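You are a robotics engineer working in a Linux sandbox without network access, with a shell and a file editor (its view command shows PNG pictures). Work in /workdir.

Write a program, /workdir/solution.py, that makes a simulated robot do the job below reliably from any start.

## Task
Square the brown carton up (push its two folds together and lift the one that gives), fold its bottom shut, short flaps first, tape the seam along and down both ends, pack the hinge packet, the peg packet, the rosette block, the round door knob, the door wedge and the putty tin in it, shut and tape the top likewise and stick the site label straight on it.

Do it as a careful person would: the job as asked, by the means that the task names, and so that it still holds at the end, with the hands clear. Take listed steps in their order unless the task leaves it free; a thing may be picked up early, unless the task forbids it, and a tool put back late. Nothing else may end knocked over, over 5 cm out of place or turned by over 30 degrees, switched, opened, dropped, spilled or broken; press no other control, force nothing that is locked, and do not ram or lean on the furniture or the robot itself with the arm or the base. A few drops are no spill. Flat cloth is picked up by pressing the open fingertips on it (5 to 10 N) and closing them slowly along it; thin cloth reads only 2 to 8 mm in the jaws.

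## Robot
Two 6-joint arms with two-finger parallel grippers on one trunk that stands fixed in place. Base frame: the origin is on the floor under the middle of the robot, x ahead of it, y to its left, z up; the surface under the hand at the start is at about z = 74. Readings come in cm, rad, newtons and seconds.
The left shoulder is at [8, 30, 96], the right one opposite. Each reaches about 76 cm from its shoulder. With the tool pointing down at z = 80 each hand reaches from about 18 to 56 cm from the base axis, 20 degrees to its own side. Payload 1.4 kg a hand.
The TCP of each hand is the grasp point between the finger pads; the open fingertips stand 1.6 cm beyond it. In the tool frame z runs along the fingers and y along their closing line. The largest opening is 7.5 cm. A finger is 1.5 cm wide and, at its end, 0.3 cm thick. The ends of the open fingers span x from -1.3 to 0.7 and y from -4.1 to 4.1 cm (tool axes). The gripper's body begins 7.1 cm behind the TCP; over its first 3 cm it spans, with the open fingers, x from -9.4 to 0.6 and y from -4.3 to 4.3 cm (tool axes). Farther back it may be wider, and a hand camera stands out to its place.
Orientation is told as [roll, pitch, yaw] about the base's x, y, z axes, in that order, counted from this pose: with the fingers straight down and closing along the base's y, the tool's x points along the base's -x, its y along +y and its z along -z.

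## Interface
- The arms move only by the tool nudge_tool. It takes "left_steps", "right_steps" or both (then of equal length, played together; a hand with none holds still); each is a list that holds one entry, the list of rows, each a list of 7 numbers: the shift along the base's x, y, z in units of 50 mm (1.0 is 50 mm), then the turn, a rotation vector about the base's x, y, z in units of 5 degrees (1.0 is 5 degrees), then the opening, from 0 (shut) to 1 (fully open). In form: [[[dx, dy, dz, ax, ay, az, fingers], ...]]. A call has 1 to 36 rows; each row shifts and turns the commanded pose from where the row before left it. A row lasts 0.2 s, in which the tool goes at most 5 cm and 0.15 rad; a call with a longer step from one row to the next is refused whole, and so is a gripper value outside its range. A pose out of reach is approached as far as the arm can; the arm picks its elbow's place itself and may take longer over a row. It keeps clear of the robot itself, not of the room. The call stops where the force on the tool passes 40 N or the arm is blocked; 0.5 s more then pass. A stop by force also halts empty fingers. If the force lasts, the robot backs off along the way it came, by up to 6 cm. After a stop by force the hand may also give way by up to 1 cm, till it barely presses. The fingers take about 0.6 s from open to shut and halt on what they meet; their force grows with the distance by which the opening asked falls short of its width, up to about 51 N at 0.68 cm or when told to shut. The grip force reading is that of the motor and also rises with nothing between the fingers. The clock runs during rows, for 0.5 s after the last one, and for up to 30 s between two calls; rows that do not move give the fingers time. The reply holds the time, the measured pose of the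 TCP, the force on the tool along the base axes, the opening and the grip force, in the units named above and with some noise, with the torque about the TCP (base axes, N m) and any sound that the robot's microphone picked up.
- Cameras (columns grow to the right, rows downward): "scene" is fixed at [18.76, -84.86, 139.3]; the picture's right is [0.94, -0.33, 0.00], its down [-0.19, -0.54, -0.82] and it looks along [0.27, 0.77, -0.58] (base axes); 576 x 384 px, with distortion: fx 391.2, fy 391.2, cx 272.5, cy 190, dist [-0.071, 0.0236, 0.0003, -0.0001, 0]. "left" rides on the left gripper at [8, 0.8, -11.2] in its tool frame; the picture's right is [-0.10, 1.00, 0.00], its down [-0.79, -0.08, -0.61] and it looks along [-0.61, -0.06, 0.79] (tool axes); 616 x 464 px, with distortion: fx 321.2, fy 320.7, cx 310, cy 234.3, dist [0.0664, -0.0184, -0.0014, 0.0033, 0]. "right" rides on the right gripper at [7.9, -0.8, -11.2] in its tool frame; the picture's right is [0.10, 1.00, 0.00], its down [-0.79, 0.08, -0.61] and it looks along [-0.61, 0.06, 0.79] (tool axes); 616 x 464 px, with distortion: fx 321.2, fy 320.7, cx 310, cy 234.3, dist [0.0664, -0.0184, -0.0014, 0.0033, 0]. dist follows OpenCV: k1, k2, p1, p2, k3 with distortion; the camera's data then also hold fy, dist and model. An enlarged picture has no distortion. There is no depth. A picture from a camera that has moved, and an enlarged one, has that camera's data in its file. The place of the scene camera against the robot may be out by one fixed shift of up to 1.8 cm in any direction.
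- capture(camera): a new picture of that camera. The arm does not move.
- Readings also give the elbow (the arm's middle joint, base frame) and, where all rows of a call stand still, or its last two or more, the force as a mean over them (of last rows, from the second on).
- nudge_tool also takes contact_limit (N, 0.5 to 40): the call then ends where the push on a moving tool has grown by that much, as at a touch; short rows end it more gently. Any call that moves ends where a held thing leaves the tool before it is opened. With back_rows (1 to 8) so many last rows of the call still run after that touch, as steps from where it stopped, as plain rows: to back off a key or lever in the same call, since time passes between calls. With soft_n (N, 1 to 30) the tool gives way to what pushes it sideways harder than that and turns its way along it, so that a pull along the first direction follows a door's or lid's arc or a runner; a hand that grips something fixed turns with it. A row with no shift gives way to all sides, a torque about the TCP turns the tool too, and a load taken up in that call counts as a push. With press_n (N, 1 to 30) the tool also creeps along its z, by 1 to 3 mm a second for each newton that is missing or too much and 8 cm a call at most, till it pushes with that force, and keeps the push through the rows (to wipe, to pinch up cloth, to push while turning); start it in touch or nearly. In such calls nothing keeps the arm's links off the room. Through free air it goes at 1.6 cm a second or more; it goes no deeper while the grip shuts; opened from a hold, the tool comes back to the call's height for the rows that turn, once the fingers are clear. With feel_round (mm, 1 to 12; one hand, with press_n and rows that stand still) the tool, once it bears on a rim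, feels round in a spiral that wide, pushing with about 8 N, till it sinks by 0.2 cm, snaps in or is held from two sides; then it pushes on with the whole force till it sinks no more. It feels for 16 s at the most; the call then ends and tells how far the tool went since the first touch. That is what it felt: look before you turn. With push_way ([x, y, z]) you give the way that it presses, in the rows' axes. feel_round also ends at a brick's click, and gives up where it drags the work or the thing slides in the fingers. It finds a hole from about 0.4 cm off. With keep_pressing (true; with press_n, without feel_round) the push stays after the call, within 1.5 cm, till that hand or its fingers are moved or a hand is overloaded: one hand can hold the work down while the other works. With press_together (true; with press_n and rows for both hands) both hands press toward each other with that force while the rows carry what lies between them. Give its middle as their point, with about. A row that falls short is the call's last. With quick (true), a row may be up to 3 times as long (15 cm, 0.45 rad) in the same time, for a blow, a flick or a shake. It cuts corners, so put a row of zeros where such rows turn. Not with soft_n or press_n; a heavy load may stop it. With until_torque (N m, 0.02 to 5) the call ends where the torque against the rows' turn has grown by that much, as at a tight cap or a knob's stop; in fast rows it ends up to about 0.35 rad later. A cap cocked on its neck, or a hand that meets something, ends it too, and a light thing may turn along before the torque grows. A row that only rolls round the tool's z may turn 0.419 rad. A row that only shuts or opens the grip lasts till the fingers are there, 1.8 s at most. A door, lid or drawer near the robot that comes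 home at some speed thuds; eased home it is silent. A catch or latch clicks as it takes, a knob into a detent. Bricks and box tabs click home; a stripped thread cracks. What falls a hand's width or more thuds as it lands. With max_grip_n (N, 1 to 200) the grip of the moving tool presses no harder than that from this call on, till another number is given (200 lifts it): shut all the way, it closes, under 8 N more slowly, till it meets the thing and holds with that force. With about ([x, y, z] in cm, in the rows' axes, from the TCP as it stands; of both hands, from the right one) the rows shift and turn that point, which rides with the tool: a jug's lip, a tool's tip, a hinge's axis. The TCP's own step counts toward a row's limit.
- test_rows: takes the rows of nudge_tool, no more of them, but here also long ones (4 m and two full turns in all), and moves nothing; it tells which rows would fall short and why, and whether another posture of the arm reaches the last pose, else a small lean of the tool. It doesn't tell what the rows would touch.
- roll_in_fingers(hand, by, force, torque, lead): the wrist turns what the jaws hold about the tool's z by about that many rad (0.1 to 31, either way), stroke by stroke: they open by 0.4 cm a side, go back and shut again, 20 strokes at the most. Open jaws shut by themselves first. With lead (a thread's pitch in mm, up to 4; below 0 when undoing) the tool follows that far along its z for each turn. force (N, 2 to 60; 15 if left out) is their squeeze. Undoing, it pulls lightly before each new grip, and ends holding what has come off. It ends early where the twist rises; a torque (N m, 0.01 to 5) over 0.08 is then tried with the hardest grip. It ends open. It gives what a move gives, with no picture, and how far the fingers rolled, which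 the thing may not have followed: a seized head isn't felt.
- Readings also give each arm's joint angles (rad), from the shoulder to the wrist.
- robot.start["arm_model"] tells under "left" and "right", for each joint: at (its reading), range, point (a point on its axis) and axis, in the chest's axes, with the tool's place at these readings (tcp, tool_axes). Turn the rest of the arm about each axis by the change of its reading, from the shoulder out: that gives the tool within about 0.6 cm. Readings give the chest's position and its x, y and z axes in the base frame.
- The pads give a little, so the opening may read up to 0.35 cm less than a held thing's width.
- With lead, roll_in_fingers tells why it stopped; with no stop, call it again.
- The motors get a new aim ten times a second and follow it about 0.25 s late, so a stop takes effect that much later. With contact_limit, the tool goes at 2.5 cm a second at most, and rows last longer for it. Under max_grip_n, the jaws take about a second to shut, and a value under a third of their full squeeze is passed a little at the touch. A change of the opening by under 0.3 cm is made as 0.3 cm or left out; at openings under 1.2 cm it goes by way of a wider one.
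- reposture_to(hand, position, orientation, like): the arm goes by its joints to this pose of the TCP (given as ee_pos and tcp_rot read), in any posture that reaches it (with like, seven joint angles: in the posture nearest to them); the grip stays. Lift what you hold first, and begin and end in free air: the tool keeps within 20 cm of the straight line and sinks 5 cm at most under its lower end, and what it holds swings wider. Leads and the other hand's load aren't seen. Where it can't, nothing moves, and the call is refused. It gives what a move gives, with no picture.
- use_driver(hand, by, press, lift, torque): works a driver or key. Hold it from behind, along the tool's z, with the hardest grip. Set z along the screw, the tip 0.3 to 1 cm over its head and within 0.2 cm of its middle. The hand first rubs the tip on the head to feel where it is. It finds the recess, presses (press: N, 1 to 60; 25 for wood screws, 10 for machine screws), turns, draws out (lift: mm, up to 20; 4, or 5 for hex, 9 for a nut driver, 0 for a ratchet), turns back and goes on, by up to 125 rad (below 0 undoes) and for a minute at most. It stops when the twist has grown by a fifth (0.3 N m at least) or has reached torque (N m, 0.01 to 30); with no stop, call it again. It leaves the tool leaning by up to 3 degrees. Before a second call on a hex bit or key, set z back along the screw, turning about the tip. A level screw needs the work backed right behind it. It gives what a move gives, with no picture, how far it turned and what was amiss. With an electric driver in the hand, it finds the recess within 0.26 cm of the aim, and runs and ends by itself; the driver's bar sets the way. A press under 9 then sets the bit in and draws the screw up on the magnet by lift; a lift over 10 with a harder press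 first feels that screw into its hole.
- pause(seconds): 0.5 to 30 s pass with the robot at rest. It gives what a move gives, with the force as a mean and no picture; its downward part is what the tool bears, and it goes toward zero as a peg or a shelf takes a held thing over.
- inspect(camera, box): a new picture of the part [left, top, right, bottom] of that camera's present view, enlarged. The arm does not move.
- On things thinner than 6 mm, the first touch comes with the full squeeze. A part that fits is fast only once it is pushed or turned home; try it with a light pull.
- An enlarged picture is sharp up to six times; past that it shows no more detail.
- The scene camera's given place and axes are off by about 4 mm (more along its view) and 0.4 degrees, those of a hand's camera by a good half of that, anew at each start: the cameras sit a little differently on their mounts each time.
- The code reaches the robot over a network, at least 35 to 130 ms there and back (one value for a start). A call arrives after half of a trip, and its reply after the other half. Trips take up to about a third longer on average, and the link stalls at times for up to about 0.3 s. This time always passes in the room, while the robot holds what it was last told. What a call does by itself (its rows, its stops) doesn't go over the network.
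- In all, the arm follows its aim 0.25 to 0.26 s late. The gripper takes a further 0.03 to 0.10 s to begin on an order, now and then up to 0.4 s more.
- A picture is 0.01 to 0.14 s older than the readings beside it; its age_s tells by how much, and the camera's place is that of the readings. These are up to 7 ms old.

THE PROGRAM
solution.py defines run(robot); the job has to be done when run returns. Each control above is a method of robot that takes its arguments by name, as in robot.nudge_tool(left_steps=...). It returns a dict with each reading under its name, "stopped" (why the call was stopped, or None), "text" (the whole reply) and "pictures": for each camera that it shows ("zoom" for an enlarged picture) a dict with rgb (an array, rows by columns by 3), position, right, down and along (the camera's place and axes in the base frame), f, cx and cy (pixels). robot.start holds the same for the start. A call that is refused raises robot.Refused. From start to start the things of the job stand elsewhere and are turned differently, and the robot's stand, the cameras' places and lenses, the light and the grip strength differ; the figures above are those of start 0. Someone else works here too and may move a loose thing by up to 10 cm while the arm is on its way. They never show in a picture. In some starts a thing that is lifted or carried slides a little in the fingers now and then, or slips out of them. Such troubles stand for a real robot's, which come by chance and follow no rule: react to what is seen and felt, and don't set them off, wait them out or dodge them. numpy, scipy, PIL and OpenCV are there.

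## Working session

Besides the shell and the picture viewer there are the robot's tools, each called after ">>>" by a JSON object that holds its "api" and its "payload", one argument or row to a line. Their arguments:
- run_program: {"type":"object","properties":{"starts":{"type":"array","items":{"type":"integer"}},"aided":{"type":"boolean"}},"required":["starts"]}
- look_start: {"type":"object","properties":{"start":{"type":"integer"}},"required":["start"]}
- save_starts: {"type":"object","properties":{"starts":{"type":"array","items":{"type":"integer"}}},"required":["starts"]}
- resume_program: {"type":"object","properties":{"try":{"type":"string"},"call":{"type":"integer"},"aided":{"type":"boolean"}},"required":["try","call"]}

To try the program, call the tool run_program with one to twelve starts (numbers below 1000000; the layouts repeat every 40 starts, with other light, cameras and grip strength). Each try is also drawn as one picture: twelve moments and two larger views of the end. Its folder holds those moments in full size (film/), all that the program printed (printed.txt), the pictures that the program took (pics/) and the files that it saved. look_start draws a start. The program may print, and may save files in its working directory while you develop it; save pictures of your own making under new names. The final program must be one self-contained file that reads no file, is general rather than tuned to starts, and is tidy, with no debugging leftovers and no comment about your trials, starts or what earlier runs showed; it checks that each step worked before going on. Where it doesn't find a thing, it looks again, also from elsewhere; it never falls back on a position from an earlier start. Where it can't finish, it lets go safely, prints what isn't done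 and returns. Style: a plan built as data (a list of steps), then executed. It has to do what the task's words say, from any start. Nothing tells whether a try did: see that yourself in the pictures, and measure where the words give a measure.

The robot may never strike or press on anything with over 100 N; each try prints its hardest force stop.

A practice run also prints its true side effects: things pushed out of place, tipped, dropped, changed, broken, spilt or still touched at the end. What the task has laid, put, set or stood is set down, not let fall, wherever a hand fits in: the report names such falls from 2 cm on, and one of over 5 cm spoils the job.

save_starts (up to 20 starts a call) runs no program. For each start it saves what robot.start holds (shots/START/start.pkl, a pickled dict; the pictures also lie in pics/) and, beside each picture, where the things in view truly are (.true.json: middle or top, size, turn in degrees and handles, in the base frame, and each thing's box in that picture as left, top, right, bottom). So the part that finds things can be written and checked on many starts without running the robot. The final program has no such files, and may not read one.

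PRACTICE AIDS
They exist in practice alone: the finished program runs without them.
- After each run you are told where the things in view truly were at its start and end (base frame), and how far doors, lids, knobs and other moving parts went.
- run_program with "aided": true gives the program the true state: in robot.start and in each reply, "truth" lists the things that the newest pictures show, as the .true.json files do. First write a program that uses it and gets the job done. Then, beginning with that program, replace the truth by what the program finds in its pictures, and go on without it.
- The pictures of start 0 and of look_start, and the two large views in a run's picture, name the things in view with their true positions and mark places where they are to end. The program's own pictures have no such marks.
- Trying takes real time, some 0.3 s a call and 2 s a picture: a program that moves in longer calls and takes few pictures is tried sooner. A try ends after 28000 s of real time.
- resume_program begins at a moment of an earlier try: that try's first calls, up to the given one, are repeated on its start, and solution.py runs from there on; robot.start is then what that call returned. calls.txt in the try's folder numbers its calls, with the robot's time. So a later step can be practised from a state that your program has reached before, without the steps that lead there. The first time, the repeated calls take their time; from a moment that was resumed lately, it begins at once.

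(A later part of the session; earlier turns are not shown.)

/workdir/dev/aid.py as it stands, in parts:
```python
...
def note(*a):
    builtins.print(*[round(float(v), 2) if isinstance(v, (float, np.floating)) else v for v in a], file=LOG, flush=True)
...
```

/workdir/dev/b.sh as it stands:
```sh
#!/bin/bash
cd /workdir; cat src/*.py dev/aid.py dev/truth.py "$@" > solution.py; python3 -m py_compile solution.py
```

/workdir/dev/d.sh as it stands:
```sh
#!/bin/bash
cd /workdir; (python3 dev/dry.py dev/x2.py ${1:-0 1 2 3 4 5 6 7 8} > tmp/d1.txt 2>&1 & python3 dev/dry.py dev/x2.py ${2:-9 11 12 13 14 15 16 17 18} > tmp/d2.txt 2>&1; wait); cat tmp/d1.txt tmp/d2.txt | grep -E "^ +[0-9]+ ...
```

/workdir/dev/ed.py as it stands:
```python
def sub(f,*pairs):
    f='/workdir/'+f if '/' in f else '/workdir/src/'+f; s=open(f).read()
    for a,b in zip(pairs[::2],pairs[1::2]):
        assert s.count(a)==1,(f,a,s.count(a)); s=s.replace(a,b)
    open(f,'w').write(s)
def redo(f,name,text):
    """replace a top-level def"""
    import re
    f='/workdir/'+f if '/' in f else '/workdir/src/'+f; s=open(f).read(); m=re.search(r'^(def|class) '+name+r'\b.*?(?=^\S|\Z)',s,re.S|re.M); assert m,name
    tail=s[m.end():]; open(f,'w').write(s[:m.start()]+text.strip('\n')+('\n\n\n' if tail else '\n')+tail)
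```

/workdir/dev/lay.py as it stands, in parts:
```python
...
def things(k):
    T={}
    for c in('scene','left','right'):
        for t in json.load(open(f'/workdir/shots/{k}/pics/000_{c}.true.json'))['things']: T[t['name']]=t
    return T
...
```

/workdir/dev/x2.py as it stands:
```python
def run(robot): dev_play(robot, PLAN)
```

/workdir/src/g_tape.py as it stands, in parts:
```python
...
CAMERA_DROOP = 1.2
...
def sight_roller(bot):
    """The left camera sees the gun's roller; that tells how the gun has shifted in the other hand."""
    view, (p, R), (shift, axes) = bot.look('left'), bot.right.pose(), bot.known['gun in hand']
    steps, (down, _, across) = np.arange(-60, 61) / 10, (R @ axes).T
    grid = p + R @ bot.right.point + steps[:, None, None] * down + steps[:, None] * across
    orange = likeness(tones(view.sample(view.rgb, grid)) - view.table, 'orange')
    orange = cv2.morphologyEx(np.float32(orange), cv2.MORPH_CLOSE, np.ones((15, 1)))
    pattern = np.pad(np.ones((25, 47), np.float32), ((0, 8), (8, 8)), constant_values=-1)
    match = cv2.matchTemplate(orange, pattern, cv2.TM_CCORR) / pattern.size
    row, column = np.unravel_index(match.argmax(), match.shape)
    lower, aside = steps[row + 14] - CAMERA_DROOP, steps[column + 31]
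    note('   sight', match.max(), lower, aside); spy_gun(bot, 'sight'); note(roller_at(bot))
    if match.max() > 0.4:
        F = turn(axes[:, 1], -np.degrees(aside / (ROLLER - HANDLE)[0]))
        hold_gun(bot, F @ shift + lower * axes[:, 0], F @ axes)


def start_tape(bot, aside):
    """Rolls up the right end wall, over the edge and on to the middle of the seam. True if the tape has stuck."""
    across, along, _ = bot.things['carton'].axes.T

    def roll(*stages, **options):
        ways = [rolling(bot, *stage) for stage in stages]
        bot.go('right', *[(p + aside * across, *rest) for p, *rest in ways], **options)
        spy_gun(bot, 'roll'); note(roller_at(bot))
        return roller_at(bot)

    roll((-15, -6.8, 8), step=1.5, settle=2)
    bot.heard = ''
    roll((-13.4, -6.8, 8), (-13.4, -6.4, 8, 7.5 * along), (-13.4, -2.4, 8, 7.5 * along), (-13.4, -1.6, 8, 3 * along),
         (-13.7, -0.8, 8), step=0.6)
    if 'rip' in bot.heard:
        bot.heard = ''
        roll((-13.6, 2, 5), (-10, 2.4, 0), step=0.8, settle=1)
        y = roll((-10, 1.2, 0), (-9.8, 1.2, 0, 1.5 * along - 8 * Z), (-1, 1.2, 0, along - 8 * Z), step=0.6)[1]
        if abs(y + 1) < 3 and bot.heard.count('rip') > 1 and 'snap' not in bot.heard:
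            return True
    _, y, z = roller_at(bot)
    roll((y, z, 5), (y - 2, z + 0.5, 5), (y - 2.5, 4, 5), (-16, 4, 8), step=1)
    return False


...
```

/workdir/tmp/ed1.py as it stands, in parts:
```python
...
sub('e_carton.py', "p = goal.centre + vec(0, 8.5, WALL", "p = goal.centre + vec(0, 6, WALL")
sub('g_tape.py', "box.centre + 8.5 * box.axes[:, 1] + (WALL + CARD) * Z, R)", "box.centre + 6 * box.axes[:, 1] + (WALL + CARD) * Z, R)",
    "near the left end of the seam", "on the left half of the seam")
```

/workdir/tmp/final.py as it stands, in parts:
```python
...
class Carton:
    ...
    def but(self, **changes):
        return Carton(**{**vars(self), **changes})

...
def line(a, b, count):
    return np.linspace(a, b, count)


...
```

```bash
cd /workdir; cat > tmp/ed4.py <<'EOF'
import sys; sys.path.insert(0, 'dev')
from ed import *
sub('g_tape.py', '''    steps, (down, _, across) = np.arange(-60, 61) / 10, (R @ axes).T
    grid = p + R @ bot.right.point + steps[:, None, None] * down + steps[:, None] * across
''', '''    rows, columns, (down, _, across) = line(-6, 6, 121), line(-11, 11, 221), (R @ axes).T
    grid = p + R @ bot.right.point + rows[:, None, None] * down + columns[:, None] * across
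''', "steps[row + 14] - CAMERA_DROOP, steps[column + 31]", "rows[row + 14] - CAMERA_DROOP, columns[column + 31]",
'''    roll((-13.4, -6.8, 8), (-13.4, -6.4, 8, 7.5 * along), (-13.4, -2.4, 8, 7.5 * along), (-13.4, -1.6, 8, 3 * along),
         (-13.7, -0.8, 8), step=0.6)
''', '''    wall = roll((-13.4, -6.8, 8), (-13.4, -6.8, 8, 4.5 * along), step=0.6, rest=1)[1]
    note('wall', wall + 13.4)
    bot.things['carton'] = bot.things['carton'].but(place=bot.things['carton'].place + np.clip(wall + 13.4, -1.2, 1.2) * along)
    roll((-13.4, -6.4, 8, 7.5 * along), (-13.4, -2.2, 8, 7.5 * along), (-13.4, -1.5, 8, 3 * along), (-13.7, -0.8, 8), step=0.6)
''', "roll((-13.6, 2, 5), (-10, 2.4, 0), step=0.8, settle=1)", "roll((-13.6, 2, 5), (-10.6, 2.4, 0), step=0.8, settle=1)",
"roll((-10, 1.2, 0), (-9.8, 1.2, 0, 1.5 * along - 8 * Z)", "roll((-10.6, 1.2, 0), (-10.4, 1.2, 0, 1.5 * along - 8 * Z)")
EOF
python3 tmp/ed4.py; cd runs; sed -n '/^== 8/,/^== 9/p' 111_start91/log.txt | sed 's/ lo=.*\] op/ op/' | cut -c1-230 | head -24; grep fold_long 111_start91/lag.txt | head -8 | cut -c1-200;  sed -n '/^== 54/,$p' 111_start95/log.txt | cut -c1-200; cat ../src/i_label.py
```

```text
== 8 fold_short_flaps t=244.7 call=112 cpu=2 mb=502
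   <pinch> t=254 xy=[38.4 -1. ] yaw=2 skew=-1 up=[95 97  0  0] op 0.28 0.28
   <48> t=256 xy=[40.3 -4.9] yaw=-1 skew=0 up=[95 96 46 47] op 0.24 0.28
   <near> t=258 xy=[40.4 -4.9] yaw=-1 skew=0 up=[95 96 59 47] op 0.28 0.28
   <trap> t=259 xy=[40.3 -5. ] yaw=-1 skew=-0 up=[95 96 60 56] op 0.28 0.32
   <out> t=261 xy=[40.1 -4.9] yaw=-1 skew=0 up=[95 96 60 56] op 0.94 0.32
   <straddle> t=267 xy=[40.  -4.9] yaw=-1 skew=0 up=[95 96 61 57] op 7.49 0.32
   height [0.32 6.08 2.52] 0.32
   !! t=268 stopped in row 2 (left hand): the force on the tool passed its limit at 40 N (the readings are from after the stop); the commanded pose is now the measured one || stopped in row 2 (left hand): the force on the tool pas
FAILED in 9 fold_long_flaps t=268 call=125 Trouble('a move was stopped')  | send:294 < send:2435 < move:338 < go:370 < fold_long_flaps:1519
[fail] t=268 l p=[40.3  2.1 96. ] dp=[0. 0. 0.] dR=[0. 0. 0.] P=[0. 0. 0.] op=7.49 q=[ 33  18  93  41  61 -50] lag=[0 0 0 0 0 0]
[fail] t=268 r p=[ 42.8 -14.8  94.3] dp=[0. 0. 0.] dR=[0. 0. 0.] P=[0. 0. 0.] op=0.84 q=[  6   3 149 -36  35 -83] lag=[0 0 0 0 0 0]
   seen xy=[38.6 -3.7] yaw=-1 skew=-3 up=[90 90 44 35] m=0.09[  0.52   0.83 186.16] | err [0.1 0. ] -0 sk -1 fl [-5 -6  2  1] lo [0 0 1 0]
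== -1 recover t=285.8 call=133 cpu=2 mb=503
   <pinch> t=296 xy=[38.1 -3.4] yaw=0 skew=-2 up=[95 96 37 35] op 0.24 0.28
   <48> t=298 xy=[40.3 -4.5] yaw=1 skew=-1 up=[95 96 48 48] op 0.24 0.24
   <near> t=299 xy=[40.4 -4.6] yaw=1 skew=-1 up=[95 96 60 48] op 0.28 0.24
   <trap> t=300 xy=[40.3 -4.7] yaw=1 skew=-1 up=[95 96 62 58] op 0.28 0.32
   <out> t=302 xy=[39.4 -3.1] yaw=3 skew=-2 up=[95 96 69 64] op 1.12 0.24
   <straddle> t=308 xy=[39.2 -3.1] yaw=4 skew=-2 up=[95 96 71 65] op 7.49 0.28
   height [-0.67  6.48  1.54] 0.28
   <right out> t=311 xy=[38.5 -3.4] yaw=4 skew=-2 up=[95 96 81 70] op 7.49 0.98
   seen xy=[38.4 -4. ] yaw=3 skew=1 up=[90 90 90 90] m=0.03[ 0.24  0.89 66.75] | err [-0.3 -0.6] -1 sk 3 fl [-5 -6  0  0] lo [0 0 0 0]
   seen xy=[38.9 -3.1] yaw=4 skew=-3 up=[90 90 90 90] m=0.11[ 0.66  0.79 56.84] | err [0.3 0.2] 0 sk -1 fl [-5 -6  0  0] lo [0 0 0 2]
119 t=256.5 fold_long_flaps left dp=2.7 dR=4.7 [-1.1  2.4 -1.9 -1.2  3.6 -2.2] [ 14.  31.  92.  51.  19. -40.] [-6.8, -1.3, 4.0] 
119 t=256.5 fold_long_flaps right dp=3.1 dR=5.8 [ 0.  -0.1  2.5  3.3 -0.8  0. ] [  6.  -1. 136.  -3.  35. -79.] [3.8, 2.5, 4.9] 
120 t=257.7 fold_long_flaps left dp=4.7 dR=8.2 [-1.3  3.2 -0.3 -4.8  6.2 -3.8] [ 13.  43.  82.  64.  19. -46.] [-5.8, -2.2, 9.1] 
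121 t=259.3 fold_long_flaps right dp=8.6 dR=14.2 [ 1.1  4.1  4.8  7.6 -0.6 -3.1] [  7.   4. 153. -26.  36. -79.] [4.7, -5.3, 22.9] 
122 t=261.3 fold_long_flaps right dp=10.5 dR=19.1 [ 1.3  4.2  5.2 11.7 -0.3 -2.6] [  7.   4. 154. -23.  36. -78.] [0.9, -5.9, 25.3] 
124 t=267.1 fold_long_flaps left dp=8.0 dR=15.6 [-0.4  6.1  3.2  5.6  3.1  0.9] [ 34.  22.  95.  46.  67. -49.] [-3.3, 1.6, 16.4] 
125 t=268.1 fold_long_flaps right dp=8.3 dR=13.1 [ -8.1 -15.7 -14.5  46.1   2.2  -7.8] [ -2. -14. 135.   9.  37. -88.] [-0.3, -1.4, 0.6] stopped in row 2 (left hand): the force on the tool passed i
136 t=292.0 fold_long_flaps right dp=1.2 dR=6.2 [-0.3 -0.3  1.4 -5.3 -1.5 -2. ] [ -0.  -1. 125.  19.  30. -85.] [-0.2, 0.2, 0.8] 
== 54 take_label t=1180.7 call=553 cpu=1 mb=484
   seen xy=[42.2  1.3] yaw=3 skew=0 up=[90 90 90 90] m=0.07[ 0.5   0.6  66.07] | err [0.2 0.2] 0 sk -1 fl [0 0 0 0] lo [90 90 90 90]
   label 0.12 [ 0.72  0.83 34.91] [ 0.4  1.2 -0.6] 0.73 -1.4 | box 0.1 [ 0.55  0.82 79.25] [-0.52  0.4   0.  ] 0.98
   <hover> t=1193 tips [38.3  0.3 94.7] op 0.04 [38.3  3.8 91.4] yaw 92.65 tilt 47 [87.4, 95.4] [7.6, 11.4, 0.0] 
   <over> t=1195 tips [37.5 -0.7 94.1] op 0.04 [37.6  2.8 91. ] yaw 92.65 tilt 47 [87.0, 95.0] [7.6, 11.4, 0.0] 
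   <laid> t=1201 tips [37.8 -3.7 86. ] op 0.04 [37.8  1.2 85.6] yaw 92.65 tilt 1 [84.5, 86.8] [7.6, 11.4, 0.0] 
   <drawn> t=1222 tips [38.1 -8.3 86.3] op 1.41 [37.8  0.8 84.5] yaw 93.65 tilt 0 [84.5, 84.6] [7.6, 11.4, 0.0] 
== 55 lay_label t=1224.0 call=585 cpu=2 mb=484
   label 0.12 [ 0.77  0.82 32.39] [0.1 0.  0. ] 0.27 0.0 | box 0.04 [ 0.3   0.49 83.84] [-0.7  0.6  0. ] 1.83
   <done> t=1261 tips [ 38.6 -12.4  92.9] op 1.41 [37.8  0.8 84.5] yaw 93.65 tilt 0 [84.5, 84.6] [7.6, 11.4, 0.0] 
   label 0.11 [ 0.75  0.74 32.38] [0.2 0.1 0. ] 0.37 0.0 | box 0.04 [ 0.28  0.52 76.52] [-0.77  0.19  0.  ] -4.4
FAILED in 56 press_label t=1264 call=598 Doubt('the label is not straight')  | require:38 < press_label:2248
[fail] t=1264 l p=[ 38.5  10.6 101.7] dp=[ 1.3 -0.6  0.5] dR=[-2. -3.  2.] P=[-1.2  0.4  0.5] op=7.51 q=[ 28  14  81  68  72 -53] lag=[ 0  0 -2  3  1 -1]
[fail] t=1264 r p=[ 38.6 -13.7  93.9] dp=[ 0.3 -0.1  0.9] dR=[ 0. -1. -0.] P=[-0.1 -2.1  1.1] op=1.41 q=[ 4 26 98 53 35  2] lag=[-1 -1 -1  1 -1 -1]
   seen xy=[42.   1.1] yaw=3 skew=0 up=[90 90 90 90] m=0.05[  0.43   0.49 139.36] | err [0.  0.1] 1 sk -1 fl [ 0 -1  0  0] lo [90 90 90 90]
== -1 recover t=1276.2 call=605 cpu=2 mb=484
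   label 0.12 [ 0.78  0.81 32.1 ] [ 0.2 -0.2  0. ] -0.13 0.0 | box 0.05 [ 0.48  0.45 69.88] [-0.06  0.35  0.  ] 0.16
   <done> t=1316 tips [ 28.5 -17.6 102.7] op 7.47 [37.8  0.8 84.5] yaw 93.65 tilt 0 [84.5, 84.5] [7.6, 11.4, 0.0] 
   label 0.11 [ 0.78  0.7  32.39] [-0.1  0.3  0. ] 0.46 0.0 | box 0.03 [ 0.27  0.51 73.06] [-0.38 -0.35  0.  ] -1.02
== 56 press_label t=1317.8 call=620 cpu=1 mb=484
== 57 let_go t=1326.7 call=625 cpu=0 mb=484
ALL DONE


# ---------------------------------------------------------------- the label

class Label:
    """The label, running from one end along a heading; it slopes down by an angle, and by its curl more at the far end."""

    def __init__(self, end, yaw, slope=0.0, curl=0.0):
        self.end, self.yaw, self.slope, self.curl = end, yaw, slope, curl
        angles = slope + curl * vec(0, 0.55, 0.85, 1)[:, None]
        self.spine = end + np.cumsum([NONE, *(2.85 * (cos(angles) * (turn(Z, yaw) @ X) - sin(angles) * Z))], 0)
        self.centre = self.spine[2]

    def varied(self, change):
        end = self.end + vec(*change[:2], 0) + change[4] / 10 * unit(self.spine[1] - self.end)
        return Label(end, self.yaw + change[2], self.slope + change[3], self.curl)

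    def shape(self):
        left, right = (self.spine + side * turn(Z, self.yaw) @ Y for side in (3.8, -3.8))
        rim = np.vstack([left, right[::-1]])
        return np.stack([left[:-1], left[1:], right[1:], right[:-1]], 1), np.stack([rim, np.roll(rim, -1, 0)], 1), np.array(['white'] * 4)


def label_grip(yaw, tilt, aside):
    """Tool axes for holding the end of a label that runs along a heading, with that end bent up by the tilt."""
    F = turn(Z, yaw) @ turn(Y, tilt)
    return frame(F @ vec(cos(aside), sin(aside), 0), F @ Z)


def lower_tip(p, R, opening):
    """The waypoint with the tip of the lower finger at p."""
    return tip(p + opening / 2 * R[:, 1], R), R, opening / 7.5


def held_label(tips, yaw, tilt):
    return Label(tips - 1.8 * turn(Z, yaw) @ turn(Y, tilt) @ X, yaw, tilt, 18)


def take_label(bot):
    """Slips a finger under the end of the label that stands out from the feeder, pinches it and peels the label off."""
    def stages(tilt, aside):
        ahead, R = feeder.axes[:, 0], label_grip(feeder.yaw, tilt, aside)
        end = level(feeder.centre - 6.7 * ahead, TABLE + 7.5)
        below = (1.5 * sin(tilt) + depth * cos(tilt)) * Z
        offsets = -1.5 * ahead - below, 1.5 * cos(tilt) * ahead - below, 1.5 * ahead + 0.2 * Z
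        return [lower_tip(end + offset, R, (2.1 + depth) / cos(tilt)) for offset in offsets]

    def merit(grip):
        return min(2.0, *(clearance(bot, 'right', (p, R), 7.5 * opening, blocks_of(bot, 'feeder')) for p, R, opening in stages(*grip)))

    bot.right.hold(None)
    feeder, depth = find(bot, 'feeder', hands=['right']), 1.4 if 'label grip' in bot.known else 0.8
    tilt, aside = max([(tilt, aside) for tilt in range(25, 70, 5) for aside in (0, 15)], key=merit)
    way, ahead = stages(tilt, aside), feeder.axes[:, 0]
    p, R, opening = way[-1]
    travel(bot, right=(way[0][0] + 4 * Z, R, way[0][2]))
    bot.known['target'] = 'feeder'
    bot.go('right', way[0], step=1.5, settle=2)
    spy_label(bot, 'before')
    bot.go('right', *way[1:], step=0.5, rest=1)
    spy_label(bot, 'under')
    bot.go('right', *[(p - 3.75 * opening * share * R[:, 1], R, opening * (1 - share)) for share in (0.25, 0.5, 0.75, 1)], rest=3)
    spy_label(bot, 'pinched')
    p = bot.right.aim[0]
    bot.go('right', (p + 3.6 * ahead + 7.7 * Z,), (p + 3.6 * ahead + 14 * Z,), step=0.8)
    spy_label(bot, 'off')
    rim = held_label(p + 1.6 * R[:, 2], feeder.yaw, tilt).shape()[1][:, 0]
    bot.right.hold('label', balls((rim - p) @ R, 1.5))
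    bot.known['label grip'] = aside


def sight_label(bot, expected, spread):
    """Fits the label and the carton to the same pictures, from the left end; returns both."""
    views, poses = [], [eyeing(expected.centre, expected.yaw - 180 + aside, slope, distance)
                        for aside in (0, 15, 30) for slope, distance in ((48, 32), (58, 30), (40, 36))]
    for pose in sorted(poses, key=lambda pose: -min(0.02, reach('left', [pose])))[:3]:
        travel(bot, left=(*pose, 1))
        views.append(bot.look('left'))
        label, merit = fit(expected, views, spread)
        box, shown = fit(bot.things['carton'], views, [1, 1, 3], [label])
        note('   label', merit, merit.parts, (label.end - expected.end).round(1), label.yaw - expected.yaw, label.slope - expected.slope, '| box', shown, shown.parts, box.place - bot.things['carton'].place, box.yaw - bot.things['carton'].yaw)
        if merit > 0:
            return label, box if shown > 0 else bot.things['carton']
    raise Trouble('the label is not where it should be')


def over_label(label, distance, opening, up, push=0.0):
    """The waypoint with the left fingertips over a flat label, so far from its right end."""
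    along = turn(Z, label.yaw) @ X
    R = end_on(along, 25)
    return tip(label.end + distance * along + up * Z, R), R, opening / 7.5, -push * Z


def dab(bot, label, distances, opening):
    """Presses the label down spot by spot: fingertips do not slide on it."""
    travel(bot, left=over_label(label, distances[0], opening, 3)[:3])
    bot.go('left', *[over_label(label, distance, opening, up, push) for distance in distances
                     for up, push in ((1.4, 0), (0, 0), (0, 10), (0, 10), (0, 0), (1.4, 0))], step=1.4)


def label_place(box):
    return Label(box.centre + (WALL + CARD) * Z - box.axes @ vec(3.9, 5.7, 0), box.yaw + 90)


def lay_label(bot):
    """Lays the label on the near half of the top, free end first. The left fingers hold it while the right ones
    draw off its glue."""
    require(bot.right.holds, 'the label is lost')
    goal = label_place(find(bot, 'carton', hands=['left']))
    R, label = label_grip(goal.yaw, 35, bot.known['label grip']), held_label(NONE, goal.yaw, 35)
    travel(bot, right=(tip(goal.spine[-1] - label.spine[-1] + 2.8 * Z, R), R, 0))
    bot.go('right', bot.right.aim, settle=2)
    tips = bot.right.tips()
    label, box = sight_label(bot, held_label(tips, goal.yaw, 35), [1, 0.3, 5, 4, 10])
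    spy_label(bot, 'hover')
    goal = label_place(box)
    F, along = turn(Z, goal.yaw - label.yaw), box.axes[:, 1]
    R, start = F @ R, goal.spine[-1] + F @ (tips - label.spine[-1])
    bot.go('right', (tip(start + 1.8 * Z, R), R), settle=2)
    spy_label(bot, 'over')
    foot = level(start, goal.end[2]) + (goal.spine[-1] - start) @ along * along
    angles = line(np.degrees(np.arcsin(unit(start - foot)[2])), 4, 6)
    way = [foot + norm(start - foot) * (sin(angle) * Z - cos(angle) * along) for angle in angles]
    bot.go('right', *[(tip(p, R),) for p in way], step=0.5, rest=1)
    spy_label(bot, 'laid')
    dab(bot, goal, (10.2, 8.5, 6.8, 5), 5.5)
    bot.go('left', over_label(goal, 5, 5.5, 0), over_label(goal, 5, 5.5, 0, 12), step=1)
    bot.right.hold(None)
    bot.known['label'] = goal
    bot.go('right', lower_tip(way[-1], R, 1.4), rest=3)
    bot.go('right', lower_tip(way[-1] - 5 * along, R, 1.4), step=0.5)
    spy_label(bot, 'drawn')
    bot.move([over_label(goal, 5, 5.5, 0), over_label(goal, 5, 5.5, 3)], [lower_tip(way[-1] - 9 * along + 6 * Z, R, 1.4)], step=1.5)


def press_label(bot):
    """Presses the whole label down, then looks whether it lies flat and straight on the top."""
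    label, _ = sight_label(bot, bot.known['label'], [1.5, 1.5, 5])
    dab(bot, label, (10.7, 3.5, 2.1, 0.7), 5.5)
    dab(bot, label, line(0.7, 10.7, 7), 1.8)
    spy_label(bot, 'done')
    label, box = sight_label(bot, label, [1, 1, 4])
    require(abs(wrap(label.yaw - box.yaw - 90)) < 6, 'the label is not straight', Doubt)
    require(box.block().distance(label.shape()[1][:, 0]).max() < 0.3, 'the label is not wholly on the carton', Doubt)
```

```bash
cd /workdir; python3 - <<'EOF'
import sys; sys.path.insert(0, 'dev')
from ed import *
sub('i_label.py', "return label, box if shown > 0 else", "return label, box if shown > 0.07 else")
EOF
ls runs/101_start13 runs/092_start3; for r in 101_start13 092_start3 092_start9 097_start9; do echo "## $r"; grep -B3 -A8 "has slipped" runs/$r/log.txt | cut -c1-190 | head -16; done
```

```text
runs/092_start3:
calls.txt
film
film.png
index.pkl
log.txt
pics
printed.txt
solution.py
state.pkl
sums.pkl
views.pkl

runs/101_start13:
calls.txt
film
film.png
index.pkl
lag.txt
log.txt
pics
printed.txt
solution.py
state.pkl
views.pkl
## 101_start13
   <taken> t=960  centre err [-0.2  0.3  0. ] rot [-0.  0.  0.]
== 38 fetch_gun t=962.1 call=419 cpu=1
   !! t=968 stopped in row 26 (left hand): the force on the tool passed its limit at 40 N (the readings are from after the stop); the commanded pose is now the measured one || stopped in row
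FAILED in 39 lay_tape t=968 call=420 Trouble('the gun has slipped from the fingers')  | lose:302 < send:293 < send:2402 < move:327 < travel:832 < lay_tape:1799
[fail] t=968 l p=[40.2  4.8 85.8] dp=[0. 0. 0.] dR=[0. 0. 0.] P=[0. 0. 0.] op=5.42 q=[ 27  26 105  27  55 -54] lag=[0 0 0 0 0 0]
[fail] t=968 r p=[ 39.6 -30.1 110.3] dp=[0. 0. 0.] dR=[0. 0. 0.] P=[0. 0. 0.] op=0.0 q=[  4 -41 145 -11 103  15] lag=[0 0 0 0 0 0]
   seen gun [ 42.7 -42.1] 86 m=-0.07[ 0.21  0.39 67.61] | err [3.2 1.6] -3
   seen gun [ 42.3 -41.7] 89 m=-0.13[  0.15   0.33 159.97] | err [2.9 2.1] -0
FAILED in -1 recover t=1087 call=479 Trouble('the gun is not found')  | require:38 < recover:2255
[fail] t=1087 l p=[25.2 41.3 98.5] dp=[-0.6  0.4 -0.4] dR=[ 0.  2. -1.] P=[ 1.  -2.2  3.9] op=7.45 q=[-26 -14 116  65  90 -22] lag=[ 2 -2  0 -1  0  3]
[fail] t=1087 r p=[ 25.5 -41.1  99.1] dp=[-0.4 -0.2  0.2] dR=[-1.  2.  0.] P=[ 1.3  0.1 -2.8] op=7.45 q=[-25 -14 114  67  91 -20] lag=[ 0 -2  2 -3 -1  1]
   seen gun [ 41.9 -42.8] 94 m=-0.07[ 0.24  0.39 63.11] | err [2.4 0.9] 4
## 092_start3
[  1.24 -12.76   3.15]
   <roll> t=361 STALE centre err [16.   1.1  2.9] rot [ 1. -7.  1.] roller [ -0.9 -15.7  -7.1] P [ 3.  2. -5.] xy=[37.4 -3.8] yaw=3 skew=-2 up=[95 90 88 86] lo=[0 0 0 2]
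[  1.36 -16.17   9.43]
FAILED in 11 lay_tape t=363 Trouble('the tape gun has slipped from the fingers')  | require:29 < lay_tape:1714
[fail] t=363 l p=[39.4  4.5 94.4] dp=[ 0.4 -0.1  0. ] dR=[0. 0. 2.] P=[ -0.    0.4 -18.2] op=4.5 q=[ 29  18  96  43  56 -52] lag=[ 0  6  5  6  7 -1]
[fail] t=363 r p=[ 38.5 -26.1 118.3] dp=[0.5 0.  2.3] dR=[ 1. -5. -0.] P=[-2.2 -0.3 -2. ] op=0.0 q=[ 10 -44 135  -7  98   8] lag=[0 0 1 1 1 0]
## 092_start9
   <taken> t=284  centre err [0.  0.2 0. ] rot [-0.  0.  0.]
== 10 take_gun t=286.1 call=139 cpu=2
   !! t=292 heard: thud, thud, thud | stopped in row 21 (right hand): the held thing left the tool; the commanded pose is now the measured one || stopped in row 21 (right hand): the held thi
FAILED in 11 lay_tape t=294 Trouble('the tape gun has slipped from the fingers')  | require:29 < lay_tape:1714
[fail] t=294 l p=[41.3  4.5 94.4] dp=[ 0.5 -0.1 -0. ] dR=[ 1. -1.  1.] P=[  0.7   0.2 -17.5] op=4.73 q=[ 28  22  90  46  58 -54] lag=[0 7 6 4 6 0]
[fail] t=294 r p=[ 38.4 -26.6 118.6] dp=[ 0.4 -0.   1.7] dR=[ 1. -4. -0.] P=[-0.8  0.5 -3. ] op=0.0 q=[ 12 -43 133  -4 104   8] lag=[0 0 1 1 0 0]
## 097_start9
8  rip
   <up> t=317  centre err [ 0.6 -0.3  0.4] rot [-0.  2.  0.] roller [ -0.  -13.6  -0.8] P [-1. -0.  1.] xy=[42.6 -3.8] yaw=0 skew=-2 up=[95 97 90 90] lo=[0 0 0 0]
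   !! t=320 heard: snap, thud, thud, thud | stopped in row 5 (right hand): the held thing left the tool; the commanded pose is now the measured one || stopped in row 5 (right hand): the held
FAILED in 13 probe t=320 call=160 Trouble('the gun has slipped from the fingers')  | lose:297 < send:288 < send:2373 < move:322 < go:360 < probe:2532
[fail] t=320 l p=[43.6  4.3 94.3] dp=[0. 0. 0.] dR=[0. 0. 0.] P=[0. 0. 0.] op=5.4 q=[ 26  27  84  48  54 -56] lag=[0 0 0 0 0 0]
[fail] t=320 r p=[ 42.2 -25.3 110.4] dp=[0. 0. 0.] dR=[0. 0. 0.] P=[0. 0. 0.] op=0.0 q=[ 12 -31 153 -41 103   8] lag=[0 0 0 0 0 0]
GAVE UP x Trouble('the gun has slipped from the fingers')
```

```bash
cd /workdir; dev/b.sh dev/x2.py; N=30 timeout 500 dev/d.sh "0 3" "9 12" | grep -v "platform\|margin -0.05"
```

```text
  9 square_up: arms 0.5 Lsquare_up:31
```

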